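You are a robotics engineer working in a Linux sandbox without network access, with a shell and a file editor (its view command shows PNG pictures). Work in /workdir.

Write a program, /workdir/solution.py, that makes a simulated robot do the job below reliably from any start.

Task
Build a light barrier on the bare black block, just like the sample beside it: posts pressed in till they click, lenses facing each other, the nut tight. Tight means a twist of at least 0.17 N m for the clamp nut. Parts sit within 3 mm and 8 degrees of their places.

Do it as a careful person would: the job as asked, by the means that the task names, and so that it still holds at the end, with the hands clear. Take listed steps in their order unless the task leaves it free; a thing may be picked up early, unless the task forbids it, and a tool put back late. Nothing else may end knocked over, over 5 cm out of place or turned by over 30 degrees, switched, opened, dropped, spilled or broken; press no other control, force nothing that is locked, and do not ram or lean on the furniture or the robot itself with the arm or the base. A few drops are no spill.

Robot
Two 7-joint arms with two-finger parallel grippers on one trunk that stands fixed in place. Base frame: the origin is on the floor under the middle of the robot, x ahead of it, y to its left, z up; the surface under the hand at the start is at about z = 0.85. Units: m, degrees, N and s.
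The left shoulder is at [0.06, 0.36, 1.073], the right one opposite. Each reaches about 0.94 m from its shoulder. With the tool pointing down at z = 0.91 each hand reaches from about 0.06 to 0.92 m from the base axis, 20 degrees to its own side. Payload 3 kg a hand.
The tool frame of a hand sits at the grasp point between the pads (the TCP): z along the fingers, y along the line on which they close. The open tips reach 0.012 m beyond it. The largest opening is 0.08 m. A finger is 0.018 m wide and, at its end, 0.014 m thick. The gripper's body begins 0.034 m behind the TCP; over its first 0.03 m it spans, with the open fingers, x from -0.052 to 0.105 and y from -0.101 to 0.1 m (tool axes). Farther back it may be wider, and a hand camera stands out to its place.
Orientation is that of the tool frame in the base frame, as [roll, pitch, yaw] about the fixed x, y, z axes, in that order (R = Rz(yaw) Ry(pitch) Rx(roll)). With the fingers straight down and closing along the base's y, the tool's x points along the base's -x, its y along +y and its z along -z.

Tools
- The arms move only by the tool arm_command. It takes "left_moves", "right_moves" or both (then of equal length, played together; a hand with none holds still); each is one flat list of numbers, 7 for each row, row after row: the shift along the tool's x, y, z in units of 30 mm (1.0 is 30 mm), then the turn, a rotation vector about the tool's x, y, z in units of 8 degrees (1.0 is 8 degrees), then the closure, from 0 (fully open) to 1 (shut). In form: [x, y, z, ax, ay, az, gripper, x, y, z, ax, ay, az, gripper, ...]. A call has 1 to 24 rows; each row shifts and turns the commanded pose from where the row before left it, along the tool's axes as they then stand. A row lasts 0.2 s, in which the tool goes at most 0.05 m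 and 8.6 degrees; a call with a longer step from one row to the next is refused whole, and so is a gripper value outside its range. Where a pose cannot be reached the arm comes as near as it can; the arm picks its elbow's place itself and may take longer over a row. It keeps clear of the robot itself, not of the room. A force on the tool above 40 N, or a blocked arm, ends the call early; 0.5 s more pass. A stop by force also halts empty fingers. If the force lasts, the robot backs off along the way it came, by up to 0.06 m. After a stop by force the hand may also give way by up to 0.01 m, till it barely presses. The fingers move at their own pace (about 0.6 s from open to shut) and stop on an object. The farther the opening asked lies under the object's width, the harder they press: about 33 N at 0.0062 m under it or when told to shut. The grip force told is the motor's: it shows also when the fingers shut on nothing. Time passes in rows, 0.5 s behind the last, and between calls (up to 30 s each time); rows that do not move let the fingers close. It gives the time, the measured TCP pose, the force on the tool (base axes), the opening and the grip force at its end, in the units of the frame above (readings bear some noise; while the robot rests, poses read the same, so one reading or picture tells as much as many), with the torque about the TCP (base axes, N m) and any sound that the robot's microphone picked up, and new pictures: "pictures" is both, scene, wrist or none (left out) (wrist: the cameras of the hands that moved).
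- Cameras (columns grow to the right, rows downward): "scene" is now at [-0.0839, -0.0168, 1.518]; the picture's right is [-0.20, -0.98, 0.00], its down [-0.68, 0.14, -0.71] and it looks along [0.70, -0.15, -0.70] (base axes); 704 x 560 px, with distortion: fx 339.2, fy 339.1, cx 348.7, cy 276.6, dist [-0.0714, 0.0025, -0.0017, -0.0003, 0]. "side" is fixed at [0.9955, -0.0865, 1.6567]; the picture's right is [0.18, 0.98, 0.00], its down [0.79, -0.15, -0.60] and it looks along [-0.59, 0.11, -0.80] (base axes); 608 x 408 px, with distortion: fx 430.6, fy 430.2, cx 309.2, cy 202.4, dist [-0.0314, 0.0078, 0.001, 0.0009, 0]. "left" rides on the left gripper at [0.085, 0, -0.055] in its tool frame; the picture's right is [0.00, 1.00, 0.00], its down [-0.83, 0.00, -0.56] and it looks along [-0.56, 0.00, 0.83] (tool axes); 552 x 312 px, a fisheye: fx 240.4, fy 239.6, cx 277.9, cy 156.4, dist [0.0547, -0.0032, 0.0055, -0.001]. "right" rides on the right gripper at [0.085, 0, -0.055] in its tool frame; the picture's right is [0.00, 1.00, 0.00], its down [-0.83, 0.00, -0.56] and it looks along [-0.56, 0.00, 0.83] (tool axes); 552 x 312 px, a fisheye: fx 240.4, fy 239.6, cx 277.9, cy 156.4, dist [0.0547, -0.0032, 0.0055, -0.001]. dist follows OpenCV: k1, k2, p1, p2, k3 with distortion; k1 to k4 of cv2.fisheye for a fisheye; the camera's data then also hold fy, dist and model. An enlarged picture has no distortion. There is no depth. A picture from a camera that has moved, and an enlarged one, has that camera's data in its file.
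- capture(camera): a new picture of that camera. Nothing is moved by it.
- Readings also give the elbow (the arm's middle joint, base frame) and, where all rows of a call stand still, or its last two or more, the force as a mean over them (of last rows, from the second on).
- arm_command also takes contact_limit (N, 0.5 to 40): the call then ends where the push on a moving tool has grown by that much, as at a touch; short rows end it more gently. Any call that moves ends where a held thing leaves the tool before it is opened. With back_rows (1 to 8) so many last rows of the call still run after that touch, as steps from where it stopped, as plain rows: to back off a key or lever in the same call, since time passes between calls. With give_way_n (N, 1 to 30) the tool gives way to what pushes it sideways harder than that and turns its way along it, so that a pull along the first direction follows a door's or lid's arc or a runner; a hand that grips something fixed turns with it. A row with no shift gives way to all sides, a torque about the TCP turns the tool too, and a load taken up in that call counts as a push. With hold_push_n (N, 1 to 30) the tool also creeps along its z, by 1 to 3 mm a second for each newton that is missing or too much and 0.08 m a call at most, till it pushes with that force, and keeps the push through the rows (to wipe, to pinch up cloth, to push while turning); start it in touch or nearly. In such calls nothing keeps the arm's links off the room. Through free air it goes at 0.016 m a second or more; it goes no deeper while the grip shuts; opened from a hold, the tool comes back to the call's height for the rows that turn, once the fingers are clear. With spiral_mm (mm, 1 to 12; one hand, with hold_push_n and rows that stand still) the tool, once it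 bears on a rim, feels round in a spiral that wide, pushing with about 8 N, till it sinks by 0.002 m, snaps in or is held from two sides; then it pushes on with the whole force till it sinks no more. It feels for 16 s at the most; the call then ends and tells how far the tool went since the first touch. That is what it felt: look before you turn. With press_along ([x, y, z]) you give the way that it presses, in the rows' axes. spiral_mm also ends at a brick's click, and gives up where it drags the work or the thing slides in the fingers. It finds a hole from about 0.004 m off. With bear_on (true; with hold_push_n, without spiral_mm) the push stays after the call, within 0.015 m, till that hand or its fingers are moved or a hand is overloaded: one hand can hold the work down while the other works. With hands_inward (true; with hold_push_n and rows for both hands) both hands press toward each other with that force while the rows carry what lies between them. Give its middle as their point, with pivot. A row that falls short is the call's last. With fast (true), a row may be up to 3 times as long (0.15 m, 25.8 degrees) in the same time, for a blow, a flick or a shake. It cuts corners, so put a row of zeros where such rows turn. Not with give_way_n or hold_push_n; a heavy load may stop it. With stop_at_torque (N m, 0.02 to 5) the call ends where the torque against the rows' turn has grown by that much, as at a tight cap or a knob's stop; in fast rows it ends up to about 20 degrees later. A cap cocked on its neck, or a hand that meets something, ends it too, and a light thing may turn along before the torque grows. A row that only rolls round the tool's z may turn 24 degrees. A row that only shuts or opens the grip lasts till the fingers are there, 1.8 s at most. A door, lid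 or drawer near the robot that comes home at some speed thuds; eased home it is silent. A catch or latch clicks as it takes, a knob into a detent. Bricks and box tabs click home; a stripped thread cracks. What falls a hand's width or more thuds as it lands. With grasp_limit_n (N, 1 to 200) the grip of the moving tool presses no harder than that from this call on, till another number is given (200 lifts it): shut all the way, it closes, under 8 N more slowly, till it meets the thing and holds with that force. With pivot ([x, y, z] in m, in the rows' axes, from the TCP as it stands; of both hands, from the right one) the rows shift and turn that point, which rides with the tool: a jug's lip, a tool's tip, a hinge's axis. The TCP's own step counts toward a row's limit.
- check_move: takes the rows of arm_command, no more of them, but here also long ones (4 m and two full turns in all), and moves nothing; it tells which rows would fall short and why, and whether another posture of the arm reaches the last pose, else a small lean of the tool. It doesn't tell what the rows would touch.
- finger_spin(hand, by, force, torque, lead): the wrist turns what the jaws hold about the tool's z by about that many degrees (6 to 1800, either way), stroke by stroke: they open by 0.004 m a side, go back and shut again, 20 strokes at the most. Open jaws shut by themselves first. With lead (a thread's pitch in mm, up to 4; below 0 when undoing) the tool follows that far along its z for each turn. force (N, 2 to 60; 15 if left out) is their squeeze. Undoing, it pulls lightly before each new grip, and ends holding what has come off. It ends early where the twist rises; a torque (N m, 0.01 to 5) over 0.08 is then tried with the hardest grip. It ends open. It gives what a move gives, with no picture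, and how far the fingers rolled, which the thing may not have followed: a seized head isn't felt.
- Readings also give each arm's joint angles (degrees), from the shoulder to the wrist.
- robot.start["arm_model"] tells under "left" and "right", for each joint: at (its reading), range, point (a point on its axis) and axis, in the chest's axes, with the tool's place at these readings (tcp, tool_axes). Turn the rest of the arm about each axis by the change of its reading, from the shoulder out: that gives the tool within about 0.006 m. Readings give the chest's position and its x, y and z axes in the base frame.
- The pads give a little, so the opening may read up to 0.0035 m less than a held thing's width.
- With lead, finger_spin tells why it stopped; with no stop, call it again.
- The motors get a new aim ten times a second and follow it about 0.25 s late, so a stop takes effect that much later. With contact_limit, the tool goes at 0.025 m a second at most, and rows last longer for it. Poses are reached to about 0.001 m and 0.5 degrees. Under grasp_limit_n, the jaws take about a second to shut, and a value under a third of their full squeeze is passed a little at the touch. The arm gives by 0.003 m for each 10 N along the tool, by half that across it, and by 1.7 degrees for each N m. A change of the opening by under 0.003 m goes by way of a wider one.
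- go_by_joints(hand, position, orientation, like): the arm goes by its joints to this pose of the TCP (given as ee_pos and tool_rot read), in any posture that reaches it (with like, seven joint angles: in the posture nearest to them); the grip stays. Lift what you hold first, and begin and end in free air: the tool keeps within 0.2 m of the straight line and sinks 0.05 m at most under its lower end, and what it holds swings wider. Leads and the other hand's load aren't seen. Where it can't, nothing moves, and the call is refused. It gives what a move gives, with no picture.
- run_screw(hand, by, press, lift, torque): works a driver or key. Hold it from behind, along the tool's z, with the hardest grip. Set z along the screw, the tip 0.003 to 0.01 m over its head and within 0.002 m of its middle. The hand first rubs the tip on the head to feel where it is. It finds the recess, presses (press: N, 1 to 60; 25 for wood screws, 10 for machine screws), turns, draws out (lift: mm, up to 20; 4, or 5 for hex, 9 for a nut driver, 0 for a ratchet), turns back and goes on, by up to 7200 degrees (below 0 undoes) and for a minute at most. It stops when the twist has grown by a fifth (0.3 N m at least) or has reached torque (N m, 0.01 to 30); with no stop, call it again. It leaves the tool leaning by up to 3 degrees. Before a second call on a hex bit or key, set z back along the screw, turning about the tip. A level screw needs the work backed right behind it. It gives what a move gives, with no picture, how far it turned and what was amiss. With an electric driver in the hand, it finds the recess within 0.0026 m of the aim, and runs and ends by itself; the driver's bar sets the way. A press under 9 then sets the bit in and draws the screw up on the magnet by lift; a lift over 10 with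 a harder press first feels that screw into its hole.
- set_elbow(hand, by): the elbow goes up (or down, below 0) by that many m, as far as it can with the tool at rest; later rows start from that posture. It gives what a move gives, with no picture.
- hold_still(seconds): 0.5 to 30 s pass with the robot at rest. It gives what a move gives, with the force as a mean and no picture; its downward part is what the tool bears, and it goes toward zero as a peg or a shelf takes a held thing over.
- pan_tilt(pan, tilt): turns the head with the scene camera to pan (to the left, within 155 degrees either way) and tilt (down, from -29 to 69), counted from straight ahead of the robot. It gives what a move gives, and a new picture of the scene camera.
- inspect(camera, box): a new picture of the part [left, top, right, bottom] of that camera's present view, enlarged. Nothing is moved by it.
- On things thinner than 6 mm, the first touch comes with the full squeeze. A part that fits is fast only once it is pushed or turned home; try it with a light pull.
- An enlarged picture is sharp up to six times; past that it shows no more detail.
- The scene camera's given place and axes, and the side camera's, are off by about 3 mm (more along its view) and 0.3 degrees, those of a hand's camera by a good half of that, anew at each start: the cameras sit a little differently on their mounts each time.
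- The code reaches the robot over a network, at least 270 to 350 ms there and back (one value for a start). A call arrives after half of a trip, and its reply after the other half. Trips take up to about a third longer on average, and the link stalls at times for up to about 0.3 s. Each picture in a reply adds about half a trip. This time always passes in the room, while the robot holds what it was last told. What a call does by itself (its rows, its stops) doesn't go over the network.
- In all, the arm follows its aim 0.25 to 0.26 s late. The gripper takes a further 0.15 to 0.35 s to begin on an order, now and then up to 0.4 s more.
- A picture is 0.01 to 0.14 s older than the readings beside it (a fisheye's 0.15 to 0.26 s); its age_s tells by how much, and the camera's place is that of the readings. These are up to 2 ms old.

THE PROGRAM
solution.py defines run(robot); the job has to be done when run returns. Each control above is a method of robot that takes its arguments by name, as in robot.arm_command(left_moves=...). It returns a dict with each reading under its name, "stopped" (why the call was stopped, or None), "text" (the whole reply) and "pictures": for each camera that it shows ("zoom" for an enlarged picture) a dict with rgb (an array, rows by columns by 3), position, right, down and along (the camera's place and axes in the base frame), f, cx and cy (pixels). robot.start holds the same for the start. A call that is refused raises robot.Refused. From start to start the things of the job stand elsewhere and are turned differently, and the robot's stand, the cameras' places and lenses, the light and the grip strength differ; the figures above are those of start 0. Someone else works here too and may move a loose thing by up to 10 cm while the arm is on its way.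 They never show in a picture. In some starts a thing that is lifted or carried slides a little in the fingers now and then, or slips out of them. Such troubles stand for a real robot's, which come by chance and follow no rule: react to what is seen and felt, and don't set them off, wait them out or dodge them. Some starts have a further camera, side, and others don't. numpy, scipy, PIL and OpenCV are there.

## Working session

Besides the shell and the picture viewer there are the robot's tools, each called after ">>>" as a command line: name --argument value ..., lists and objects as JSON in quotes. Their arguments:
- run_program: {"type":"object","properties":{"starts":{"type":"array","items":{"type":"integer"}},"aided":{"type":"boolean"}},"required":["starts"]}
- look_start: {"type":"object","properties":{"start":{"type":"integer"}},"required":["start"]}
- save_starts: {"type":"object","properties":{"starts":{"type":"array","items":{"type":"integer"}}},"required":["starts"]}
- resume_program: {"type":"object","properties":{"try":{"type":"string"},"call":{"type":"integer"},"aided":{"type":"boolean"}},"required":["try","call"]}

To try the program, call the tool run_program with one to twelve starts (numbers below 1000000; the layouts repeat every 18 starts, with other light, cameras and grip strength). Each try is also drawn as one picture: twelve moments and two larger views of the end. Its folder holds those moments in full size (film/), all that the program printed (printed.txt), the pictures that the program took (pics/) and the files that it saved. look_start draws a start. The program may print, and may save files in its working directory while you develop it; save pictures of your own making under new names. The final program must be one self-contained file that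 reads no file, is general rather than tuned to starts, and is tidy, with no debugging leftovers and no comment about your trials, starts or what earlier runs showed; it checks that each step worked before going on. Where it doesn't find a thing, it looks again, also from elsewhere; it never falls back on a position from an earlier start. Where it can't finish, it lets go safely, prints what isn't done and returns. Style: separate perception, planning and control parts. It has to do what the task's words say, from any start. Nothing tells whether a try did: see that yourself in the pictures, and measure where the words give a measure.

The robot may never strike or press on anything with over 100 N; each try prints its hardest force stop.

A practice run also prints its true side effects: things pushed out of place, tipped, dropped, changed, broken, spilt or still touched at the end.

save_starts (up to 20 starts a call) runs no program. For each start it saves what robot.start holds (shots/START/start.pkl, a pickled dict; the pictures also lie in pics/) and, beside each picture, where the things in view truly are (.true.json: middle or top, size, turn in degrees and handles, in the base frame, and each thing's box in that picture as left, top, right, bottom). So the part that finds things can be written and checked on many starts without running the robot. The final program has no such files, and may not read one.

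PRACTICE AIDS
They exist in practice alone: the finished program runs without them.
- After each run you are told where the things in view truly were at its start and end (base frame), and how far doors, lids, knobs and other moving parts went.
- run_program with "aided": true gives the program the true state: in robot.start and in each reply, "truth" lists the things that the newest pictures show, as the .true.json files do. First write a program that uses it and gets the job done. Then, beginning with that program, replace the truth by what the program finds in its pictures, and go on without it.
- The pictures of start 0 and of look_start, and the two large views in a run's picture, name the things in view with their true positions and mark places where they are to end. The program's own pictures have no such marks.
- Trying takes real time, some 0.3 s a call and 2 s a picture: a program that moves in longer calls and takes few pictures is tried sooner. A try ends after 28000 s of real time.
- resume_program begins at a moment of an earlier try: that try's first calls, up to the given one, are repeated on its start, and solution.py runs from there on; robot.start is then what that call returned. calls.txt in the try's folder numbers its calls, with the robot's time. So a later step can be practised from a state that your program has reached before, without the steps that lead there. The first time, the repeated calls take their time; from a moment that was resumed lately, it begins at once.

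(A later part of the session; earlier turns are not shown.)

```bash
cd /workdir; cat src/a_kit.py src/d_control.py
```

```text
"""Builds the light barrier on the bare block after the sample beside it.

The file has five parts: the drawing of the kit, perception, planning, control and the job.
Lengths are in mm and angles in degrees; only the calls to the robot use metres.
"""
import contextlib
import copy
import functools
import itertools
from dataclasses import dataclass, field, replace

import cv2
import numpy as np
from numpy.linalg import inv, norm
from scipy.ndimage import map_coordinates
from scipy.spatial.transform import Rotation


class Trouble(Exception):
    """A step did not work."""


class Hopeless(Exception):
    """A step did not work, and there is no sense in trying it again."""


class NoView(Trouble):
    """A hand cannot get to where it would see a place."""


# ======================================================================================
# Geometry and the drawing of the kit
# ======================================================================================

def frame(x=0.0, y=0.0, z=0.0, yaw=0.0, pitch=0.0, roll=0.0):
    """A pose as a 4 x 4 matrix."""
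    pose = np.eye(4)
    if yaw or pitch or roll:
        pose[:3, :3] = Rotation.from_euler('xyz', [roll, pitch, yaw], degrees=True).as_matrix()
    pose[:3, 3] = x, y, z
    return pose


def frames(places, rotations):
    """Many poses at once."""
    poses = np.tile(np.eye(4), (len(places), 1, 1))
    poses[:, :3, :3], poses[:, :3, 3] = rotations.as_matrix(), places
    return poses


def carry(pose, points):
    """Points given in the frame `pose`, as seen from outside it."""
    return np.asarray(points, float) @ pose[:3, :3].T + pose[:3, 3]


def unit(vector):
    return vector / norm(vector)


def wrap(angle, period=360.0):
    return (angle + period / 2) % period - period / 2


def yaw_of(pose):
    return np.degrees(np.arctan2(pose[1, 0], pose[0, 0]))


def apart(one, other):
    """The distance between the origins of two poses."""
    return norm(one[:3, 3] - other[:3, 3])


def tilt_of(pose):
    """How far a pose's z is from straight up."""
    return np.degrees(np.arccos(np.clip(pose[2, 2], -1, 1)))


def twist(one, other):
    """The angle between two poses."""
    return np.degrees(Rotation.from_matrix(one[:3, :3].T @ other[:3, :3]).magnitude())


def nearest(pose, others):
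    """Of several poses, the one that is turned most like this one."""
    return min(others, key=lambda other: twist(pose, other))


def raised(pose, height):
    return frame(z=height) @ pose


def around(point, radius):
    """The square of the table round a point, as the ranges of x and y."""
    return tuple((at - radius, at + radius) for at in point[:2])


def grid(xs, ys, zs):
    return np.array(list(itertools.product(xs, ys, zs)), float)


def column(x, y, top, length, width, bottom=0.0):
    """An upright box, as its (low, high) corners."""
    return np.array([(x - length / 2, y - width / 2, bottom), (x + length / 2, y + width / 2, top)])


def corners_of(box):
    return grid(*zip(*box))


def edges_of(box):
    return np.array([(one, other) for one, other in itertools.combinations(corners_of(box), 2)
                     if (one != other).sum() == 1])


def bevelled(size, bevel):
    """The corners of a bevelled box that stands on its origin."""
    signs = grid((-1, 1), (-1, 1), (-1, 1))
    half = np.array(size) / 2
    faces = [signs * (half - np.array(bevel) * (np.arange(3) != axis)) for axis in range(3)]
    return np.concatenate(faces) + [0, 0, half[2]]


def ring(x, y, z, radius, count=24):
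    angles = np.linspace(0, 2 * np.pi, count, endpoint=False)
    return np.stack([x + radius * np.cos(angles), y + radius * np.sin(angles), np.full(count, z)], 1)


TABLE = 850.0

# The six ways to lay a box down. The first is upright, the last upside down.
FACES = (frame(), frame(roll=90), frame(roll=-90), frame(pitch=90), frame(pitch=-90), frame(roll=180))


def face_of(pose):
    """The number of the face that is most nearly underneath."""
    return int(np.argmax([face[2, :3] @ pose[2, :3] for face in FACES]))


@dataclass(frozen=True, eq=False)
class Part:
    """A loose part. Its origin is the middle of its underside."""
    name: str
    colour: str
    corners: np.ndarray     # of its body
    period: float           # its outline repeats after this turn
    core: tuple             # the point that the pads should have between them
    nose: np.ndarray        # the corners of a lens, a gland, a hub or a tenon
    marks: tuple = ()       # (pose, radius) of round spots that stand out from a face; z points out of it

    def hull(self):
        return np.concatenate([self.corners, self.nose])

    def coloured(self):
        """The corners of what has its colour. Of the noses, only the nut's hub has."""
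        return self.hull if self.colour == 'brass' else self.corners

    def box(self):
        return np.array([self.hull.min(0), self.hull.max(0)])

    def centre(self):
        """The middle of its body."""
        return (self.corners.min(0) + self.corners.max(0)) / 2

    def middle(self, pose):
        return carry(pose, self.centre)

    def resting(self, pose):
        """This pose, moved up or down till the part touches the table."""
        return raised(pose, TABLE - carry(pose, self.hull)[:, 2].min())

    def laid(self, turn, spot=(0, 0), yaw=0):
        """The pose of the part, turned by `turn` and then by `yaw`, on a spot of the table."""
        return self.resting(frame(*spot[:2], 0, yaw) @ turn @ frame(*-self.centre))

    def levelled(self, pose):
        """The nearest pose in which the part lies flat on the table."""
        face = FACES[face_of(pose)]
        turn = pose @ inv(face)
        yaw = np.degrees(np.arctan2(turn[1, 0] - turn[0, 1], turn[0, 0] + turn[1, 1]))
        return self.laid(face, self.middle(pose), yaw)

    def settled(self, pose):
        """A measured pose, made exact if the part lies flat on the table or on the block."""
        if self.period < 90:    # it is round, so let its y be level
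            pose = pose @ frame(yaw=np.degrees(np.arctan2(pose[2, 1], pose[2, 0])))
        flats = [raised(self.levelled(pose), level) for level in (0, BLOCK[1, 2])]
        return next((flat for flat in flats if twist(flat, pose) < 6 and apart(flat, pose) < 3), pose)

    def look_alikes(self, pose):
        """The poses in which its body has the same outline."""
        turns = range(0, 360, self.period) if self.period >= 90 else (0,)
        return [pose @ frame(*self.centre, yaw=turn, roll=flip) @ frame(*-self.centre)
                for flip in (0, 180) for turn in turns]


def head(name, colour):
    return Part(name, colour, bevelled((16, 16, 20), (0.6, 0.6, 0.7)), 90, (0, 0, 12),
                corners_of(column(11.5, 0, 18, 7, 8, 10)), ((frame(8, 0, 14, pitch=90), 4), (frame(roll=180), 4)))


AMPLIFIER = Part('amplifier', 'yellow', bevelled((40, 27, 18), (1, 1, 1)), 180, (0, 0, 9),
                 corners_of(column(-24.5, 0, 13, 9, 8, 5)),
                 ((frame(-15.5, 8.5, 18), 1.7), (frame(-20, 0, 9, pitch=-90), 4)))
STRAP = Part('clamp strap', 'green', bevelled((63, 18, 9), (1.5, 1.5, 0)), 180, (0, 0, 4.5),
             np.zeros((0, 3)), ((frame(22.5, 0, 9), 4), (frame(22.5, 0, 0, roll=180), 4)))
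NUT = Part('clamp nut', 'brass', np.concatenate([ring(0, 0, 5.8, 12), ring(0, 0, 14.9, 12)]), 15, (0, 0, 9),
           ring(0, 0, 0, 7.2), ((frame(z=15), 3.4), (frame(roll=180), 3.4)))
POST = Part('post', 'clear', corners_of(column(0, 0, 52, 12, 16)), 180, (0, 0, 30),
            corners_of(column(0, 0, 61, 8, 8, 52)))
HEADS = SENDER, RECEIVER = head('sender head', 'red'), head('receiver head', 'blue')
COLOURED_PARTS = (AMPLIFIER, STRAP, NUT, SENDER, RECEIVER)

WORK_AREA = ((190, 960), (-370, 430))
KIT_REACH = 400             # how far from the block a loose part may lie
BLOCK = column(0, 0, 28, 130, 80)
POCKET, STUD, PIN = (-20, -18), (17, -18), (43, -18)
SOCKETS = ((-40, 22), (40, 22))
COLLAR_TOP = 46
RIMS = ((*POCKET, 34, 45.9, 32.85), (*SOCKETS[0], 37, 18.5, 22.5), (*SOCKETS[1], 37, 18.5, 22.5))
BLOCK_FITTINGS = [column(*shape, 28) for shape in (
    *RIMS, (*STUD, COLLAR_TOP, 12, 12), (*PIN, COLLAR_TOP, 12, 12), (*STUD, 68, 6, 6), (*PIN, 57, 6, 6))]
HOLDER = column(0, 0, 8, 90, 44)
HOLDER_SEATS = (frame(-24, 0, 8), frame(24, 0, 8))
HOLDER_RIMS = [(*seat[:2, 3], 20, 20, 24) for seat in HOLDER_SEATS]
HOLDER_FITTINGS = [column(*rim, 8) for rim in HOLDER_RIMS]

# Where the parts belong, in the block's frame. A lens points along its head's x.
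AMPLIFIER_SEAT = frame(*POCKET, 28)
STRAP_SEAT = frame(20.5, -18, COLLAR_TOP)
NUT_SEAT = frame(*STUD, 55)
POST_SEATS = tuple(frame(*socket, 28) for socket in SOCKETS)
HEAD_SEATS = (frame(*SOCKETS[0], 80), frame(*SOCKETS[1], 80, yaw=180))
CLAMP = ((AMPLIFIER, AMPLIFIER_SEAT), (STRAP, STRAP_SEAT), (NUT, NUT_SEAT))

# How far each part sinks from where it begins to engage. The nut then still has its thread before it.
ENTRY = {AMPLIFIER: 6, STRAP: 22, NUT: 7, POST: 9, SENDER: 9, RECEIVER: 9}
THREAD_LENGTH = 6
NUT_WIDTH = 23.6
NUT_GRIP = 18               # the tool's height above the nut's seat at which the fingertips pass over the pin


# ======================================================================================
# Control
# ======================================================================================

class Hand:
    """One arm with its gripper and its camera."""

    def __init__(self, robot, side):
        self.robot, self.side = robot, side
        self.camera = Camera(robot, side)
        self.snapped = False        # whether a snap has been heard
        self.read(robot.start)
        self.aim = self.pose        # the commanded pose, from which the rows count
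        self.opening = OPEN         # the commanded opening
        self.load = None            # the part in the fingers and its pose in the tool's frame
        self.lost = None            # a part that has slipped out and the pose from which it fell
        self.camera.shift = (self.pose @ CAMERA_MOUNT - Camera.given_pose(self.camera.full_view))[:3, 3]

    def read(self, reply):
        self.pose = frame(*1000 * np.array(reply[f'{self.side}_ee_pos']), *reply[f'{self.side}_tool_rot'][::-1])
        self.width = 1000 * reply[f'{self.side}_grip_width']
        self.cramped = abs(reply[f'{self.side}_joint angles'][2]) > 75
        self.stop = reply.get('stopped') or ''
        self.hindered = any(words in reply.get('text', '') for words in ('leant on', 'was blocked', 'out of reach'))
        self.snapped |= any(sound in str(reply.get('heard')) for sound in ('snap', 'click'))

    def rows(self, poses):
        """The argument of a call that takes the tool through these poses."""
        rows = []
        for before, pose in zip([self.aim, *poses], poses):
            step = inv(before) @ pose
            turn = Rotation.from_matrix(step[:3, :3]).as_rotvec(degrees=True)
            rows += [*step[:3, 3] / 30, *turn / 8, 1 - self.opening / OPEN]
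        return {f'{self.side}_moves': [round(float(value), 5) for value in rows]}

    def can_reach(self, corners):
        """Whether the arm can go through these poses, as the robot judges it."""
        poses = [self.aim]
        for corner in corners:
            poses += between(self.side, poses[-1], corner, 120, 35)
        return 'fall short' not in self.robot.check_move(**self.rows(poses[1:25]))['text']

    def follow(self, poses, **options):
        """Plays a row for each pose. Returns whether they all ran without a stop."""
        for first in range(0, len(poses), 24):
            start, stretch = self.pose, poses[first:first + 24]
            reply = self.robot.arm_command(**self.rows(stretch), **options)
            self.read(reply)
            halted = self.stop or apart(stretch[-1], self.pose) > 8 or twist(stretch[-1], self.pose) > 4
            self.aim = self.pose if halted or 'hold_push_n' in options else stretch[-1]
            fell_here = 'left the tool' in self.stop
            if self.load and (fell_here or self.width < 4):
                part, held = self.load
                self.load, self.lost = None, (part, (self.pose if fell_here else start) @ held)
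                raise Trouble(f'the {part.name} slipped out of the fingers')
            if halted:
                return False
        return True

    def travel(self, goal, obstacles):
        """Goes to a pose over and clear of the obstacles."""
        if apart(self.aim, goal) < 1 and twist(self.aim, goal) < 1:
            return
        corners = plan_route(self.side, self.aim, goal, obstacles, max(self.width, self.opening), self.load)
        if not self.follow(through(self.side, corners, 25 if self.load else 40, 8)[1:-1]):
            raise Trouble(f'the {self.side} hand did not get to where it should')

    def unfold(self):
        """Goes by the joints, high over the table, into the posture from which the work begins."""
        goal = ready_pose(self.side)
        self.read(self.robot.go_by_joints(
            hand=self.side, position=(goal[:3, 3] / 1000).tolist(), like=list(map(float, easy_posture(self.side, goal))),
            orientation=Rotation.from_matrix(goal[:3, :3]).as_euler('xyz', degrees=True).tolist()))
        self.aim = self.pose if self.stop else goal

    def feel_to(self, goal):
        """Goes straight to a pose, feeling its way. Returns whether it got there without a touch."""
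        return self.follow(between(self.side, self.aim, goal, 5), contact_limit=8)

    def settle(self, goal, tolerance):
        """Works off the error that friction leaves in the joints."""
        for _ in range(5):
            miss = goal[:3, 3] - self.pose[:3, 3]
            askew = twist(goal, self.pose) > 0.6
            if norm(miss * [1, 1, 0.5]) < tolerance and not askew:
                return
            aim = frame(*miss) @ self.aim
            if askew:
                aim[:3, :3] = goal[:3, :3] @ self.pose[:3, :3].T @ aim[:3, :3]
            self.follow(between(self.side, self.aim, aim, 5))

    def shut(self, force=200):
        self.opening = 0
        self.follow([self.aim], grasp_limit_n=force)

    def release(self, room=FINGER_ROOM):
        self.opening, self.load = min(self.width + room, OPEN), None
        self.follow([self.aim])

    def withdraw(self):
        """Draws the open fingers off a part."""
        self.follow(between(self.side, self.aim, backed_off(self.aim, 35), 15))

    def press(self, force, spiral=None, shift=None):
        """Presses straight down, on request feeling round for a hole or moving sideways."""
        options = {'spiral_mm': spiral} if spiral else {}
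        poses = [self.aim] * 5 if shift is None else between(self.side, self.aim, frame(*shift) @ self.aim, 3.5)
        self.follow(poses, hold_push_n=force, press_along=[float(-up) for up in self.aim[2, :3]], **options)

    def roll(self, angle, step, **options):
        """Turns clockwise about the fingers."""
        angles = np.linspace(0, angle, int(np.ceil(abs(angle) / step)) + 1)[1:]
        self.follow([self.aim @ frame(yaw=angle) for angle in angles], **options)

    def twist_against(self, torque, angle, step):
        """Turns clockwise by up to `angle`. Returns whether it met the torque."""
        self.roll(angle, step, stop_at_torque=torque)
        return 'torque' in self.stop

    def look(self, point, radius):
        return self.camera.close_up(carry(inv(self.pose @ CAMERA_MOUNT), point), radius)

    def bodies(self):
        """The corners of what hides things from the hand's camera: the fingers and their load."""
        bodies = [carry(self.pose, corners_of(box)) for box in hand_boxes(self.width)[:4]]
        if self.load and self.load[0] is not POST:
            bodies.append(carry(self.pose @ self.load[1], corners_of(self.load[0].box)))
        return bodies
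```

```bash
cd /workdir; sed -n 1,360p src/b_see.py
```

```text
# ======================================================================================
# Perception
# ======================================================================================

# For each colour: its hue, the spread of that hue, and the mix of red, green and blue
# that sets it off against the table, the block and the other parts.
COLOURS = {
    'red': (0, 18, (1, -1, 0)),
    'blue': (224, 16, (-0.5, -0.5, 1)),
    'green': (143, 18, (-1, 1, 0)),
    'yellow': (46, 17, (1, 0, -1)),
    'brass': (44, 17, (1, 0, -1)),
}


def table_colour(rgb):
    """The colour of the table, which is the bright, dull stuff that fills most pictures."""
    pixels = rgb[::3, ::3].reshape(-1, 3).astype(np.float32)
    pixels = pixels[(pixels.min(1) > 0.55 * pixels.max(1)) & (pixels.max(1) < 252)]
    if len(pixels) < 100:
        return np.full(3, 200.0)
    light = pixels.mean(1)
    low, high = np.percentile(light, [72, 92])
    return np.median(pixels[(light >= low) & (light <= high)], 0)


class Picture:
    """An enlarged picture, scaled so that the table is white, with its camera's pose."""

    def __init__(self, data, camera, white):
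        self.rgb = data['rgb'].astype(np.float32) / np.float32(white)
        self.camera = camera
        self.focal = data['f']
        self.middle = np.array([data['cx'], data['cy']])
        self.shape = self.rgb.shape[:2]
        self.hsv = cv2.cvtColor(cv2.GaussianBlur(self.rgb, (0, 0), 0.7), cv2.COLOR_RGB2HSV)
        self.hidden = np.zeros(self.shape, np.uint8)    # where things stand in the way of a fit
        self._tones = {}

    @property
    def eye(self):
        return self.camera[:3, 3]

    def pixels(self, points):
        """The pixels of points that are given in the camera's frame."""
        return self.middle + self.focal * points[..., :2] / np.maximum(points[..., 2:], 5.0)

    def project(self, points):
        return self.pixels(carry(inv(self.camera), points))

    def on_level(self, pixel, height):
        """The point at this height that the pixel shows."""
        ray = self.camera[:3, :3] @ np.append((np.asarray(pixel) - self.middle) / self.focal, 1)
        return self.eye + ray * (height - self.eye[2]) / min(ray[2], -1e-3)

    def scale(self, point):
        """Pixels to the millimetre at this point."""
        return self.focal / max(carry(inv(self.camera), point)[2], 5.0)

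    def shows(self, pixels, border=3):
        return np.all((pixels > border) & (pixels < np.array(self.shape[::-1]) - 1 - border), -1)

    def tone(self, colour):
        """How strong a colour is, pixel by pixel. 'slate' is the faint blue of the holder."""
        if colour == 'slate':
            return np.clip(5 * cv2.GaussianBlur(self.tone('blue'), (0, 0), 1.0), -0.1, 0.5)
        if colour not in self._tones:
            mix = (1 / 3, 1 / 3, 1 / 3) if colour == 'light' else COLOURS[colour][2]
            self._tones[colour] = cv2.GaussianBlur(self.rgb @ np.float32(mix), (0, 0), 0.8)
        return self._tones[colour]

    def mask(self, colour):
        hue, spread, _ = COLOURS[colour]
        return ((np.abs(wrap(self.hsv[..., 0] - hue)) < spread) & (self.hsv[..., 1] > 0.24)
                & (self.tone(colour) > 0.11)).astype(np.uint8)

    def cover(self, bodies, margin=0):
        """A mask of what convex bodies, given by their corners, cover in the picture."""
        covered = np.zeros(self.shape, np.uint8)
        for corners in bodies:
            hull = cv2.convexHull(np.clip(self.project(corners), -9999, 9999).astype(np.int32))
            cv2.fillConvexPoly(covered, hull, 1)
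            if margin:
                cv2.polylines(covered, [hull], True, 1, int(2 * margin) + 1)
        return covered

    def mean(self, layer, points):
        """The mean of a layer over those of the points that the picture shows, or None."""
        pixels = self.project(points)
        pixels = pixels[self.shows(pixels, 1)]
        return float(sample(layer, pixels).mean()) if len(pixels) else None


class Camera:
    """Takes enlarged pictures, and keeps what has been learnt of the camera's errors."""

    def __init__(self, robot, name):
        self.robot, self.name = robot, name
        self.full_view = robot.start['pictures'][name]
        self.whites = []
        self.shift = np.zeros(3)        # from its given place to its true one
        self.correction = np.eye(4)     # of its given pose, in its own frame

    @staticmethod
    def given_pose(data):
        pose = frame(*1000 * np.array(data['position']))
        pose[:3, :3] = Rotation.from_matrix(np.transpose([data['right'], data['down'], data['along']])).as_matrix()
        return pose

    def enlarge(self, low, high, shows_table):
        limits = self.full_view['rgb'].shape[1::-1]
        box = [int(edge) for corner in (low, high) for edge in np.clip(corner, 0, limits)]
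        data = self.robot.inspect(camera=self.name, box=box)['pictures']['zoom']
        if shows_table or not self.whites:
            self.whites.append(table_colour(data['rgb']))
        pose = frame(*self.shift) @ self.given_pose(data) @ self.correction
        return Picture(data, pose, np.median(self.whites, 0))

    def overview(self, area):
        """A picture of an area of the table from a camera that stands still."""
        view = self.full_view
        corners = carry(inv(self.given_pose(view)), grid(*area, (TABLE, TABLE + 60)))
        pixels = view['f'] * corners[:, :2] / corners[:, 2:] + [view['cx'], view['cy']]
        return self.enlarge(pixels.min(0), pixels.max(0), True)

    def close_up(self, point, radius):
        """A picture round a point, given in its own frame, from a hand's fisheye camera."""
        view = self.full_view
        size = np.array(view['rgb'].shape[1::-1])
        aside = max(norm(point[:2]), 1e-6)
        angle = np.arctan2(aside, point[2])
        middle = view['f'] * angle * (1 + 0.05 * angle ** 2) * point[:2] / aside + [view['cx'], view['cy']]
        half = np.clip(view['f'] * np.arctan(radius / norm(point)), 46, size[1] / 2)
        middle = np.clip(middle, half, size - half)
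        return self.enlarge(middle - half, middle + half, radius >= 60)


def sample(layer, pixels):
    return map_coordinates(layer, [pixels[..., 1], pixels[..., 0]], np.float32, 1, 'nearest')


def disc(diameter):
    return cv2.getStructuringElement(cv2.MORPH_ELLIPSE, (2 * max(int(diameter / 2), 1) + 1,) * 2)


# ---- Fitting outlines to edges ---------------------------------------------------------

def along_polygon(corners, spacing, shortest=0.0):
    """Points along a closed polygon, away from its corners, and its directions there."""
    points, directions = [], []
    for start, end in zip(corners, np.roll(corners, -1, 0)):
        length = norm(end - start)
        if length > shortest:
            count = max(int(length / spacing), 1)
            shares = (np.arange(count) + 1) / (count + 1)
            points.append(start + shares[:, None] * (end - start))
            directions.append(np.tile((end - start) / length, (count, 1)))
    return np.concatenate(points), np.concatenate(directions)


def silhouette(corners, spacing=1.5):
    """The outline of a convex body, as a function of its pose in the camera's frame."""
    def outline(seen):
        points = carry(seen, corners)
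        flat = (1000 * points[:, :2] / points[:, 2:]).astype(np.float32)
        hull = cv2.convexHull(flat, clockwise=True, returnPoints=False).ravel()
        return along_polygon(corners[hull], spacing, 2.5)
    return outline


def rectangle(x, y, z, length, width):
    return np.array([[x + length / 2 * i, y + width / 2 * j, z] for i, j in ((1, 1), (-1, 1), (-1, -1), (1, -1))])


def joined(outlines):
    return tuple(map(np.concatenate, zip(*outlines)))


def block_outline(_seen):
    """The outer edges of the white rims and of the steel collars."""
    shapes = [rectangle(*rim) for rim in RIMS] + [ring(*place, COLLAR_TOP, 6.35, 14) for place in (STUD, PIN)]
    return joined(along_polygon(shape, 2.5) for shape in shapes)


def plate_outline(_seen):
    """The top of the holder's plate."""
    length, width, height = HOLDER[1] - HOLDER[0]
    return along_polygon(rectangle(0, 0, height, length - 0.6, width - 0.6), 2)


def holder_outline(seen):
    """The dark holder against the table, and the edges where its rims meet walls that show."""
    plate, plate_directions = silhouette(bevelled(HOLDER[1] - HOLDER[0], (0.5, 0.5, 0.5)), 2)(seen)
    points, directions = joined(along_polygon(rectangle(*rim), 1.5) for rim in HOLDER_RIMS)
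    sight = inv(seen)[:3, 3] - points
    shown = np.cross(sight, directions)[:, 2] > 0.12 * norm(sight, axis=1)
    return joined([(plate, -plate_directions), (points[shown], directions[shown])])


def find_edges(picture, colour, points, directions, span):
    """Searches across an outline, given in the camera's frame, for the step into `colour`.

    Returns the edges' pixels, the normals, which points are in view and which found an edge.
    """
    pixels = picture.pixels(points)
    along = picture.pixels(points + 0.1 * directions) - pixels
    inward = along[:, ::-1] * [1, -1] / np.maximum(norm(along, axis=1, keepdims=True), 1e-9)
    reach = max(span * picture.focal / np.median(points[:, 2]), 1.5)
    offsets = np.arange(-reach - 1.5, reach + 1.51, 0.5)
    profile = sample(picture.tone(colour), pixels[:, None] + offsets[:, None] * inward[:, None])
    steps = profile[:, 4:] - profile[:, :-4]
    strongest = steps.max(1, keepdims=True)
    peaks = (steps[:, 1:-1] >= np.maximum(steps[:, :-2], steps[:, 2:])) & (steps[:, 1:-1] > 0.6 * strongest)
    best = np.where(peaks, np.abs(offsets[3:-3]), np.inf).argmin(1) + 1
    before, peak, after = (steps[np.arange(len(best)), best + i] for i in (-1, 0, 1))
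    shift = offsets[2:-2][best] + 0.25 * (before - after) / np.minimum(before - 2 * peak + after, -1e-6)
    in_view = picture.shows(pixels) & (sample(picture.hidden, pixels) < 0.1)
    found = in_view & peaks.any(1) & (peak > 0.035)
    return pixels + np.where(found, shift, 0)[:, None] * inward, inward, in_view, found


@dataclass
class Fit:
    values: np.ndarray
    matched: int            # outline points that lie on an edge
    share: float            # their share of those in view
    pose: np.ndarray = None


def fit_outline(pictures, colour, outline, seen_as, leeway, spans, hints=None):
    """Finds the values for which `outline`, at the poses seen_as(values, picture), meets the edges.

    `leeway` is how far each value is expected to lie from zero; `spans` are the distances over
    which edges are sought, round by round. With `hints`, a pose for each picture, the first round
    seeks them there.
    """
    leeway = np.array(leeway, float)
    values = np.zeros(len(leeway))
    for span in spans:
        matches, in_view = [], 0
        for index, picture in enumerate(pictures):
            seen = inv(picture.camera) @ hints[index] if hints else seen_as(values, picture)
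            points, directions = outline(seen)
            edges, normals, visible, found = find_edges(
                picture, colour, carry(seen, points), directions @ seen[:3, :3].T, span)
            matches.append((picture, points[found], edges[found], normals[found]))
            in_view += visible.sum()

        def misses(trial):
            gaps = []
            for picture, points, edges, normals in matches:
                placed = carry(seen_as(trial, picture), points)
                gaps.append(((picture.pixels(placed) - edges) * normals).sum(1) * placed[:, 2] / picture.focal)
            return np.concatenate(gaps)

        gaps = misses(values)
        slopes = np.stack([(misses(values + 0.01 * step) - gaps) / 0.01 for step in np.diag(leeway)], 1)
        change = np.zeros(len(leeway))
        for softness in np.array([3, 2, 1.5, 1, 1, 1]) * max(0.12 * span, 0.12):
            weighted = slopes.T / (1 + ((gaps + slopes @ change) / softness) ** 2) / 0.5 ** 2
            change = -np.linalg.solve(weighted @ slopes + np.eye(len(leeway)), weighted @ gaps + values / leeway)
        values, hints = values + change * leeway, None
    tolerance = max(0.4, 0.8 / pictures[0].focal * seen_as(values, pictures[0])[2, 3])
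    matched = int((np.abs(misses(values)) < tolerance).sum())
    return Fit(values, matched, matched / max(in_view, 1))


# How far a fit may shift a thing along x, y and z, and turn it about z, y and x.
SLIDING, ANY_WAY = (4, 4, 0.01, 6, 0.01, 0.01), (2, 2, 2, 4, 4, 4)
SCREWING, BETWEEN_PADS = (0.2, 0.2, 4, 0.01, 0.01, 0.01), (2, 0.4, 2, 0.5, 4, 0.5)


def fit_pose(pictures, colour, outline, guess, pivot, leeway, spans):
    """Fits a thing's pose by shifting and turning the guess in the frame `pivot`."""
    local = inv(pivot) @ guess

    def pose(values):
        return pivot @ frame(*values) @ local

    fit = fit_outline(pictures, colour, outline, lambda values, picture: inv(picture.camera) @ pose(values),
                      leeway, spans)
    fit.pose = pose(np.where(np.array(leeway) > 0.01, fit.values, 0))
    return fit


def fit_block(pictures, guess, spans=(4, 2.5, 1.2, 0.7)):
    return fit_pose(pictures, 'light', block_outline, guess, guess, SLIDING, spans)


def fit_holder(picture, guess):
    rough = fit_pose([picture], 'slate', plate_outline, guess, guess, SLIDING, (6, 4, 2.5, 1.5)).pose
    return fit_pose([picture], 'light', holder_outline, rough, rough, SLIDING, (1.2, 0.7))


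def fit_part(pictures, part, guess, leeway=SLIDING, spans=(2.5, 1.2, 0.7)):
    if part is NUT:     # its outline does not tell its turn
        leeway = (*leeway[:3], 0.01, *leeway[4:])
    return fit_pose(pictures, part.colour, silhouette(part.coloured), guess, frame(*part.middle(guess)), leeway, spans)


def fit_held(picture, part, tool, guess):
    """Fits the pose of a part in the fingers, where it can only slide and swing."""
    outline = silhouette(part.coloured)
    fits = [fit_pose([picture], part.colour, outline, tool @ frame(pitch=swing) @ inv(tool) @ guess,
                     tool, BETWEEN_PADS, (5, 3, 1.5, 0.7)) for swing in (0, -15, 15, -30, 30)]
    return max(fits, key=lambda fit: fit.share + 0.08 * (fit is fits[0]))


def fit_camera_mount(pictures, blocks):
    """How a hand's camera really sits, from views of the block and the pose that each alone gives it.

    The fit's pose is the correction, in the camera's frame.
    """
    def seen_as(values, picture):
        return inv(picture.camera @ frame(*values[:6])) @ blocks[0] @ frame(*values[6:8], yaw=values[8])

    fit = fit_outline(pictures, 'light', block_outline, seen_as,
                      (1.5, 1.5, 1.5, 0.15, 0.15, 0.15, 8, 8, 3), (8, 2, 1, 0.7), blocks)
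    fit.pose = frame(*fit.values[:6])
    return fit


# ---- Searching the table for the block, the sample and the holder -----------------------

def search_pattern(picture, groups, area, avoid=()):
    """The pose on the table, within `area`, at which the picture fits a pattern best, and its score.

    Each group is (layer, points): the layer should be 1 at these points of the thing. The score
    is the geometric mean over the groups. Poses that stand near those in `avoid` are left out.
    """
    step, border = 3.0, 30
    xs, ys = (np.arange(low - border * step, high + border * step, step) for low, high in area)
    plane = np.stack([*np.meshgrid(xs, ys, indexing='ij'), np.zeros((len(xs), len(ys)))], -1)
    flattened = []
    for layer, points in groups:
        pixels = picture.project(plane + [0, 0, TABLE + points[:, 2].mean()])
        flattened.append(sample(layer, pixels) * picture.shows(pixels, 0))
    inner = plane[border:-border, border:-border]
    allowed = np.ones(inner.shape[:2], np.float32)
    for other in avoid:
        allowed *= norm(inner[..., :2] - other[:2, 3], axis=-1) > 55
    best = (-1.0, None)
    for yaw in range(0, 360, 5):
        score = allowed.copy()
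        for flat, (_, points) in zip(flattened, groups):
            cells = np.round(carry(frame(yaw=yaw), points)[:, :2] / step).astype(int) + border
            score *= sum(flat[i:i + len(inner), j:j + inner.shape[1]] for i, j in cells) / len(cells) + 0.02
        cell = np.unravel_index(score.argmax(), score.shape)
        if score[cell] > best[0]:
            best = (score[cell], frame(*inner[cell][:2], TABLE, yaw))
    return best[1], best[0] ** (1 / len(groups))


def area_scale(picture, area):
    return picture.scale([*np.mean(area, 1), TABLE])


def top_points(part, seat):
```

```bash
cd /workdir; sed -n 361,704p src/b_see.py
```

```text
    x, y, z = part.corners.max(0)
    return carry(seat, grid(np.linspace(-0.6 * x, 0.6 * x, 4), (-y / 2, y / 2), [z]))


def search_block(picture, area, mounted=(), avoid=()):
    """Looks for a black block with white rims that bears the `mounted` (part, seat) pairs."""
    scale = area_scale(picture, area)
    light = picture.tone('light')
    ground = cv2.morphologyEx(light, cv2.MORPH_OPEN, disc(6 * scale))
    ridges = cv2.dilate(np.clip((light - ground) / 0.25, 0, 1), disc(3 * scale))
    black = np.clip((0.62 - cv2.blur(light, disc(3 * scale).shape)) / 0.15, 0, 1)
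    bare = np.concatenate([grid(np.linspace(-59, 59, 9), [0, 37], [28]), grid([-59, 59], [-34, -18, 18], [28]),
                           grid([] if mounted else [-20, 0, 20], [20], [28]).reshape(-1, 3),
                           grid([] if mounted else [-30, -10], [-18], [28]).reshape(-1, 3)])
    groups = [(black, bare)] * 2
    for x, y, z, length, width in RIMS[1:] if mounted else RIMS:
        groups.append((ridges, along_polygon(rectangle(x, y, z, length - 2, width - 2), 5.5)[0]))
    for part, seat in mounted:
        if part is not POST:
            colour = picture.mask('red') | picture.mask('blue') if part in HEADS else picture.mask(part.colour)
            groups.append((cv2.dilate(colour, disc(3 * scale)), top_points(part, seat)))
    return search_pattern(picture, groups, area, avoid)


def locate_block(picture, area, mounted, avoid):
    """Searches for the block and fits it. Its sockets alone look the same from the other side."""
    rough, _ = search_block(picture, area, mounted, avoid)
    turned = rough @ frame(y=2 * SOCKETS[0][1], yaw=180)
    return max((fit_block([picture], pose) for pose in (rough, turned)), key=lambda fit: fit.matched)


def search_sample(picture, area):
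    return search_block(picture, area, CLAMP + tuple(zip(HEADS, HEAD_SEATS)))


def read_heads(picture, sample_pose):
    """Which head the sample bears on each post, or None if that does not show."""
    heads = []
    for seat in HEAD_SEATS:
        shares = {head: picture.mean(picture.mask(head.colour), top_points(head, sample_pose @ seat)) or 0
                  for head in HEADS}
        heads += [head for head, share in shares.items() if share > 0.4]
    return heads if len(heads) == len(set(heads)) == 2 else None


def read_sample(picture, rough):
    """The sample's exact pose and its (part, seat) pairs in the order of building, or None."""
    heads = read_heads(picture, rough)
    if heads is None:
        return None
    fits = [fit_part([picture], head, rough @ seat, spans=(5, 2.5, 1.2, 0.7)) for head, seat in zip(heads, HEAD_SEATS)]
    first, second = (fit.pose[:2, 3] for fit in fits)
    yaw = np.degrees(np.arctan2(*(second - first)[::-1]))
    pose = frame(*(first + second) / 2, TABLE, yaw) @ frame(y=-SOCKETS[0][1])
    picture.hidden = picture.cover([carry(pose @ STRAP_SEAT, STRAP.hull)])
    amplifier = fit_part([picture], AMPLIFIER, pose @ AMPLIFIER_SEAT, (1, 1, 0.01, 1, 0.01, 0.01)).pose
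    facing = turn_by_marks([picture], AMPLIFIER, [amplifier, amplifier @ frame(yaw=180)])
    if facing is None or min(fit.share for fit in fits) < 0.4 or abs(norm(second - first) - 80) > 3:
        return None
    seat = AMPLIFIER_SEAT if facing is amplifier else AMPLIFIER_SEAT @ frame(yaw=180)
    return pose, [(AMPLIFIER, seat), *CLAMP[1:], *zip((POST, POST), POST_SEATS), *zip(heads, HEAD_SEATS)]


def search_holder(picture, area, avoid=()):
    """Looks for a slate-grey plate of the holder's size."""
    tint = cv2.blur(picture.tone('blue'), disc(3 * area_scale(picture, area)).shape)
    slate = np.clip((tint - 0.01) / 0.05, 0, 1) * (picture.hsv[..., 1] < 0.27) * (picture.tone('light') < 0.95)
    other = 1 - np.clip((tint - 0.01) / 0.05, 0, 1)
    groups = [(slate, grid([-41, -3, 3, 41], [-9, 0, 9], [8]))]
    for side in (-1, 1):
        groups += [(slate, grid(np.linspace(-42, 42, 9), [19 * side], [8])),
                   (other, grid(np.linspace(-40, 40, 9), [27 * side], [8])),
                   (other, grid([50 * side], np.linspace(-18, 18, 5), [8]))]
    return search_pattern(picture, groups, area, avoid)


def table_spots(picture, mask, step):
    """The points of a grid on the table that a mask covers in the picture."""
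    spots = grid(*(np.arange(low - 100, high + 100, step) for low, high in WORK_AREA), [TABLE])
    pixels = picture.project(spots)
    return spots[(sample(mask, pixels) > 0.5) & picture.shows(pixels)]


def find_bare_table(picture, movable):
    """Points with only perforated table round them, once the `movable` bodies are gone."""
    scale = area_scale(picture, WORK_AREA)
    light = picture.tone('light')
    web = cv2.morphologyEx(light, cv2.MORPH_CLOSE, disc(9 * scale))
    perforated = cv2.blur(web - light, disc(16 * scale).shape) > 0.04 * web
    bare = np.float32(perforated & (web > 0.55) & (picture.mask('yellow') == 0) | picture.cover(movable, 12 * scale))
    spots = table_spots(picture, bare, 12)
    surroundings = np.concatenate([ring(0, 0, 0, radius) for radius in (8, 17, 26, 35)])
    return spots[sample(bare, picture.project(spots[:, None] + surroundings)).mean(1) > 0.97]


def find_controller(picture):
    """Points that fill the controller, which stands behind its steel-blue panel."""
    scale = area_scale(picture, WORK_AREA)
    hue, saturation, value = picture.hsv.transpose(2, 0, 1)
    panel = np.uint8((np.abs(hue - 205) < 25) & (saturation > 0.22) & (value > 0.2))
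    panel = cv2.morphologyEx(cv2.morphologyEx(panel, cv2.MORPH_OPEN, disc(2)), cv2.MORPH_CLOSE, disc(24 * scale))
    contour = max(cv2.findContours(panel, cv2.RETR_EXTERNAL, cv2.CHAIN_APPROX_SIMPLE)[0], key=cv2.contourArea,
                  default=np.zeros((1, 1, 2), np.int32))
    covered = np.zeros_like(panel)
    if cv2.contourArea(contour) > (50 * scale) ** 2:
        cv2.fillConvexPoly(covered, cv2.convexHull(contour), 1)
    return np.concatenate([table_spots(picture, covered, 12) + [0, 0, height] for height in range(10, 135, 15)])


def find_cables(picture, known):
    """Points on the yellow cables. The `known` bodies are none."""
    free = 1 - picture.cover(known, 6 * area_scale(picture, WORK_AREA))
    return table_spots(picture, picture.mask('yellow') * free, 4) + [0, 0, 6]


# ---- Finding the coloured parts, however they lie ------------------------------------------

COMPASS = ring(0, 0, 0, 1, 24)[:, :2]
RANDOM = np.random.default_rng(0)


def on_block(point, block, inset=0):
    return np.all(np.abs(carry(inv(block), point)[:2]) < BLOCK[1, :2] - inset)


def level_at(picture, pixel, blocks):
    """The height of what a pixel shows: the top of one of the blocks, or else the table."""
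    point = picture.on_level(pixel, TABLE + BLOCK[1, 2])
    return point[2] if any(on_block(point, block) for block in blocks) else TABLE


def match_blob(picture, part, extents, level):
    """The upright pose, on this level, whose outline reaches as far each way as a blob, and the misfit."""
    height = level + part.centre[2]
    place = picture.on_level(2 * COMPASS.T @ extents / len(COMPASS), height)
    best = (None, np.inf)
    for yaw in np.arange(0, part.period, 3.0):
        gaps = extents - (picture.project(carry(frame(*place[:2], level, yaw), part.corners)) @ COMPASS.T).max(0)
        shift = 2 * COMPASS.T @ gaps / len(COMPASS)
        misfit = np.sqrt(np.mean((gaps - COMPASS @ shift) ** 2)) / picture.scale(place)
        if misfit < best[1]:
            best = (frame(*picture.on_level(picture.project(place) + shift, height)[:2], level, yaw), misfit)
    return best


@dataclass
class Sighting:
    picture: Picture
    extents: np.ndarray     # how far the part's blob reaches each way of the compass
    pose: np.ndarray        # where the part would stand if it stood upright


def find_part(picture, part, near, reach, blocks, taken, ruled_out):
    """A sighting of a part within `reach` of the point `near`, or None.

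    It may lie as high as `near` or on one of the `blocks`, but not within the convex bodies in
    `taken`, nor by the points in `ruled_out`.
    """
    scale = picture.scale(near)
    mask = cv2.morphologyEx(picture.mask(part.colour), cv2.MORPH_CLOSE, disc(1.5 * scale))
    mask *= 1 - picture.cover(taken, 1 + 1.5 * scale)
    if part in (AMPLIFIER, NUT):    # the cables are yellow too, but thin
        mask *= cv2.dilate(cv2.morphologyEx(mask, cv2.MORPH_OPEN, disc(7 * scale)), disc(4 * scale))
    longest, thinnest = 2 * norm(part.corners - part.centre, axis=1).max(), np.ptp(part.corners, axis=0).min()
    best = (None, 5.0)
    for contour in cv2.findContours(mask, cv2.RETR_EXTERNAL, cv2.CHAIN_APPROX_NONE)[0]:
        blob = contour[:, 0]
        if len(blob) < 30 * scale or not picture.shows(blob, 0).all():
            continue
        extents = (blob @ COMPASS.T).max(0) + 0.3
        for level in {level_at(picture, blob.mean(0), blocks), max(near[2] - part.centre[2], TABLE)}:
            pose, misfit = match_blob(picture, part, extents, level)
            widths = (extents + np.roll(extents, len(COMPASS) // 2)) / picture.scale(part.middle(pose))
            distance = norm(pose[:2, 3] - near[:2])
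            if (0.6 * longest < widths.max() < 1.35 * longest and widths.min() > 0.7 * thinnest and distance < reach
                    and norm(ruled_out[:, :2] - pose[:2, 3], axis=1).min(initial=99) > 35
                    and misfit + distance / 250 < best[1]):
                best = (Sighting(picture, extents, pose), misfit + distance / 250)
    return best[0]


def climb(score, poses, shift, turn, hops=(), brood=40):
    """Tries random small moves, and the given hops, on each pose and keeps the best.

    Returns the poses and their scores, the best first.
    """
    sizes = RANDOM.uniform(0.1, 1, (len(poses) * brood, 1))
    shifts, turns = sizes * RANDOM.normal(size=(2, len(sizes), 3))
    moves = frames(shifts * shift, Rotation.from_rotvec(turns * turn, degrees=True)).reshape(-1, brood, 4, 4)
    moves[:, :len(hops) + 1] = [np.eye(4), *hops]
    trials = poses[:, None] @ moves
    scores = score(trials.reshape(-1, 4, 4)).reshape(-1, brood)
    order = np.argsort(-scores.max(1))
    return trials[order, scores.argmax(1)[order]], scores.max(1)[order]


def pixels_for(picture, poses, points):
    """The pixels of a thing's points, for each of many poses of it."""
    seen = (inv(picture.camera) @ poses).astype(np.float32)
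    return picture.pixels(np.float32(points) @ seen[:, :3, :3].transpose(0, 2, 1) + seen[:, None, :3, 3])


def triangulate(sightings, part):
    """The point where the lines of sight to a part's blobs meet."""
    system, wanted = 1e-3 * np.eye(3), 1e-3 * part.middle(sightings[-1].pose)
    for sighting in sightings:
        ray = part.middle(sighting.pose) - sighting.picture.eye
        across = np.eye(3) - np.outer(ray, ray) / (ray @ ray)
        system, wanted = system + across, wanted + across @ sighting.picture.eye
    return np.linalg.solve(system, wanted)


def locate_part(sightings, part):
    """Fits a part, but for the symmetry of its outline, to two or more sightings."""
    pictures = [sighting.picture for sighting in sightings]
    middle = triangulate(sightings, part)

    def score(poses):
        total = 0
        for sighting in sightings:
            extents = (pixels_for(sighting.picture, poses, part.coloured - part.centre) @ COMPASS.T).max(1)
            gaps = (sighting.extents - extents) / sighting.picture.scale(middle)
            total = total - (np.log1p(gaps ** 2) * np.where(gaps > 0, 1, 0.5)).mean(1)
        return total

    flat = [frame(*middle, yaw) @ face for face in FACES for yaw in range(0, 180, 6)]
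    poses = np.concatenate([flat, frames([middle] * 1500, Rotation.from_quat(RANDOM.normal(size=(1500, 4))))])
    poses, _ = climb(score, poses, 1.5, 0, brood=8)
    for count, shift, turn in ((120, 1.5, 5), (60, 1.5, 8), (30, 1, 6), (30, 1, 4)) + ((10, 0.5, 3),) * 4:
        poses, _ = climb(score, poses[:count], shift, turn)
    fits = [fit_part(pictures, part, pose @ frame(*-part.centre), ANY_WAY) for pose in poses[:3]]
    return max(fits, key=lambda fit: fit.share)


def mark_evidence(picture, part, pose, radius):
    """1 where a round mark shows at this pose, -1 where the face is bare there, 0 where it is out of sight."""
    sight = carry(inv(pose), picture.eye)
    spot = np.concatenate([ring(0, 0, 0, share * radius, 12) for share in (0.3, 0.6)])
    inside, outside = (picture.project(carry(pose, points)) for points in (spot, ring(0, 0, 0, radius + 1.5)))
    coloured = picture.mask(part.colour)
    face = outside[sample(coloured, outside) > 0.9]
    if len(face) < 5 or sample(picture.hidden, inside).any():
        return 0.0
    light = picture.tone('light')
    odd = (sample(coloured, inside) < 0.5) | (np.abs(sample(light, inside) / np.median(sample(light, face)) - 1) > 0.17)
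    return float(np.clip((odd.mean() - 0.45) / 0.3, -1, 1) * np.clip((sight[2] / norm(sight) - 0.15) / 0.15, 0, 1))


def support_evidence(part, pose):
    """Speaks for a pose that rests on the table or at the level of the block, and against one under the table."""
    height = carry(pose, part.hull)[:, 2].min() - TABLE
    return -2 if height < -2.5 else int(min(abs(height), abs(height - BLOCK[1, 2])) < 2)


def turn_by_marks(pictures, part, poses):
    """Of several poses with the same outline, the one that the part's marks show, or None."""
    evidence = [support_evidence(part, pose) + sum(mark_evidence(picture, part, pose @ mark, radius)
                                                   for picture in pictures for mark, radius in part.marks)
                for pose in poses]
    second, best = np.argsort(evidence)[-2:]
    return poses[best] if evidence[best] - evidence[second] > 0.9 else None


def orient_part(pictures, part, pose):
    """The whole pose of a part whose outline has been fitted, or None. The strap has no upper side."""
    pose = turn_by_marks(pictures, part, [twin for twin in part.look_alikes(pose) if part is not STRAP or twin[2, 2] >= 0])
    return None if pose is None else part.settled(pose)


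# ---- Finding a clear post by its faint edges ------------------------------------------------

POST_MAY_SHOW = 45          # the least score that is worth a closer look
POST_SHOWS = 100            # the least score, from near by, of a post that is really there
POST_EDGES = np.concatenate([edges_of(column(0, 0, 26, 11.6, 15.6, -26)), edges_of(column(0, 0, 35, 7.6, 7.6, 26))])
POST_HOPS = [frame(yaw=90), frame(roll=180), frame(yaw=90, roll=180), *(frame(z=z) for z in (-18, -9, 9, 18)),
             frame(x=12), frame(x=-12), frame(y=16), frame(y=-16)]


def hide_other_lines(picture, near, solids, slabs):
    """Hides the cables, the convex `solids` and the walls of the `slabs`, which are (pose, box) pairs."""
    scale = picture.scale(near)
    walls = picture.cover([carry(pose, corners_of(box)) for pose, box in slabs], 3 + 3 * scale)
    tops = picture.cover([carry(pose, rectangle(0, 0, box[1, 2], *2 * box[1, :2] - 6)) for pose, box in slabs])
    cables = cv2.dilate(picture.mask('yellow'), disc(4 + 6 * scale))
    picture.hidden |= walls & ~tops | cables | picture.cover(solids, 3 + scale)


def faint_lines(picture):
    """At each pixel, the strength of a faint line and twice the angle of its normal, as a vector."""
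    light = cv2.GaussianBlur(picture.rgb.mean(2), (0, 0), 1.2)
    xx, yy, xy = (cv2.Sobel(light, cv2.CV_32F, *order, scale=0.25) for order in ((2, 0), (0, 2), (1, 1)))
    coloured = np.uint8((picture.hsv[..., 1] > 0.35) & (picture.hsv[..., 2] > 0.3))
    plain = (cv2.morphologyEx(picture.tone('light'), cv2.MORPH_GRADIENT, disc(9)) < 0.33) & (cv2.dilate(coloured, disc(5)) == 0)
    lines = cv2.GaussianBlur(np.dstack([xx - yy, 2 * xy]) * ((xx + yy) * plain)[..., None], (0, 0), 1.5)
    strength = norm(lines, axis=2) + 1e-12
    noise = 15 * np.median(np.abs(xx + yy)[plain]) ** 2 + 1e-9
    weight = np.log1p(np.minimum(strength / noise, 40)) / strength * plain * (picture.hidden == 0)
    return np.float32(lines * weight[..., None])


def edge_score(pictures, lines, near, blur, edges, spacing):
    """A function that tells for many poses how well the edges of a post would lie on faint lines."""
    layers = []
    for picture, layer in zip(pictures, lines):
        scale = picture.scale(near)
        layer = (cv2.GaussianBlur(layer, (0, 0), max(blur * scale, 0.5))
                 - cv2.GaussianBlur(layer, (0, 0), (3 * blur + 4) * scale))
        layer[[0, -1]] = layer[:, [0, -1]] = 0
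        layers.append((layer[..., 0] + 1j * layer[..., 1]) / scale)
    counts = np.maximum(np.round(norm(edges[:, 1] - edges[:, 0], axis=1) / spacing).astype(int), 1)
    owner = np.repeat(np.arange(len(edges)), counts)
    shares = np.concatenate([(np.arange(count) + 0.5) / count for count in counts])

    def score(poses):
        total = 0
        for picture, layer in zip(pictures, layers):
            ends = (pixels_for(picture, poses, edges.reshape(-1, 3)) @ [1, 1j]).reshape(len(poses), -1, 2)
            runs = ends[..., 1] - ends[..., 0]
            pixels = ends[:, owner, 0] + runs[:, owner] * shares + (0.5 + 0.5j)
            found = layer[np.clip(pixels.imag, 0, len(layer) - 1).astype(int),
                          np.clip(pixels.real, 0, layer.shape[1] - 1).astype(int)]
            total = total - (found * (np.conj(runs ** 2) / (abs(runs) + 1e-6) / counts)[:, owner]).real.sum(1)
        lowest = poses[:, 2, 3] - 26 * np.abs(poses[:, 2, 2]) - TABLE
        return total / len(pictures) * ((lowest > -3) & (lowest < 58))
    return score


def locate_post(pictures, near, reach, count=40000):
    """The pose of a post that lies, leans or stands within `reach` of a point, and how clearly it shows."""
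    lines = [faint_lines(picture) for picture in pictures]
    kinds = RANDOM.integers(0, 5, count)    # twice on the table; lying higher up; standing; leaning
    tilts = np.select([kinds < 3, kinds == 3], [90, 0], RANDOM.uniform(25, 90, count))
    levels = RANDOM.choice([0, 8, 28, 28, 37], count) * np.select([kinds < 2, kinds < 4], [0, 1], RANDOM.random(count))
    heights = TABLE + levels + 26 * np.cos(np.radians(tilts)) + 7 * np.sin(np.radians(tilts))
    angles = np.column_stack([RANDOM.choice([0, 90], count), tilts, RANDOM.uniform(0, 360, count)])
    poses = frames(np.column_stack([near[:2] + RANDOM.uniform(-reach, reach, (count, 2)), heights]),
                   Rotation.from_euler('zyz', angles, degrees=True))
    long_edges = POST_EDGES[norm(POST_EDGES[:, 1] - POST_EDGES[:, 0], axis=1) > 30]
    poses = poses[np.argsort(-edge_score(pictures, lines, near, 4, long_edges, 10)(poses))]
    for blur, kept, rounds in ((3, 300, 2), (1.5, 150, 5), (0.7, 50, 8), (0.25, 12, 15)):
        score = edge_score(pictures, lines, near, blur, POST_EDGES, max(3 * blur, 2))
        for _ in range(rounds):
            poses, scores = climb(score, poses[:kept], blur * np.array([1.5, 1.5, 3]), blur * np.array([3, 3, 10]), POST_HOPS)
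    return poses[0] @ frame(*-POST.centre), scores[0]
```

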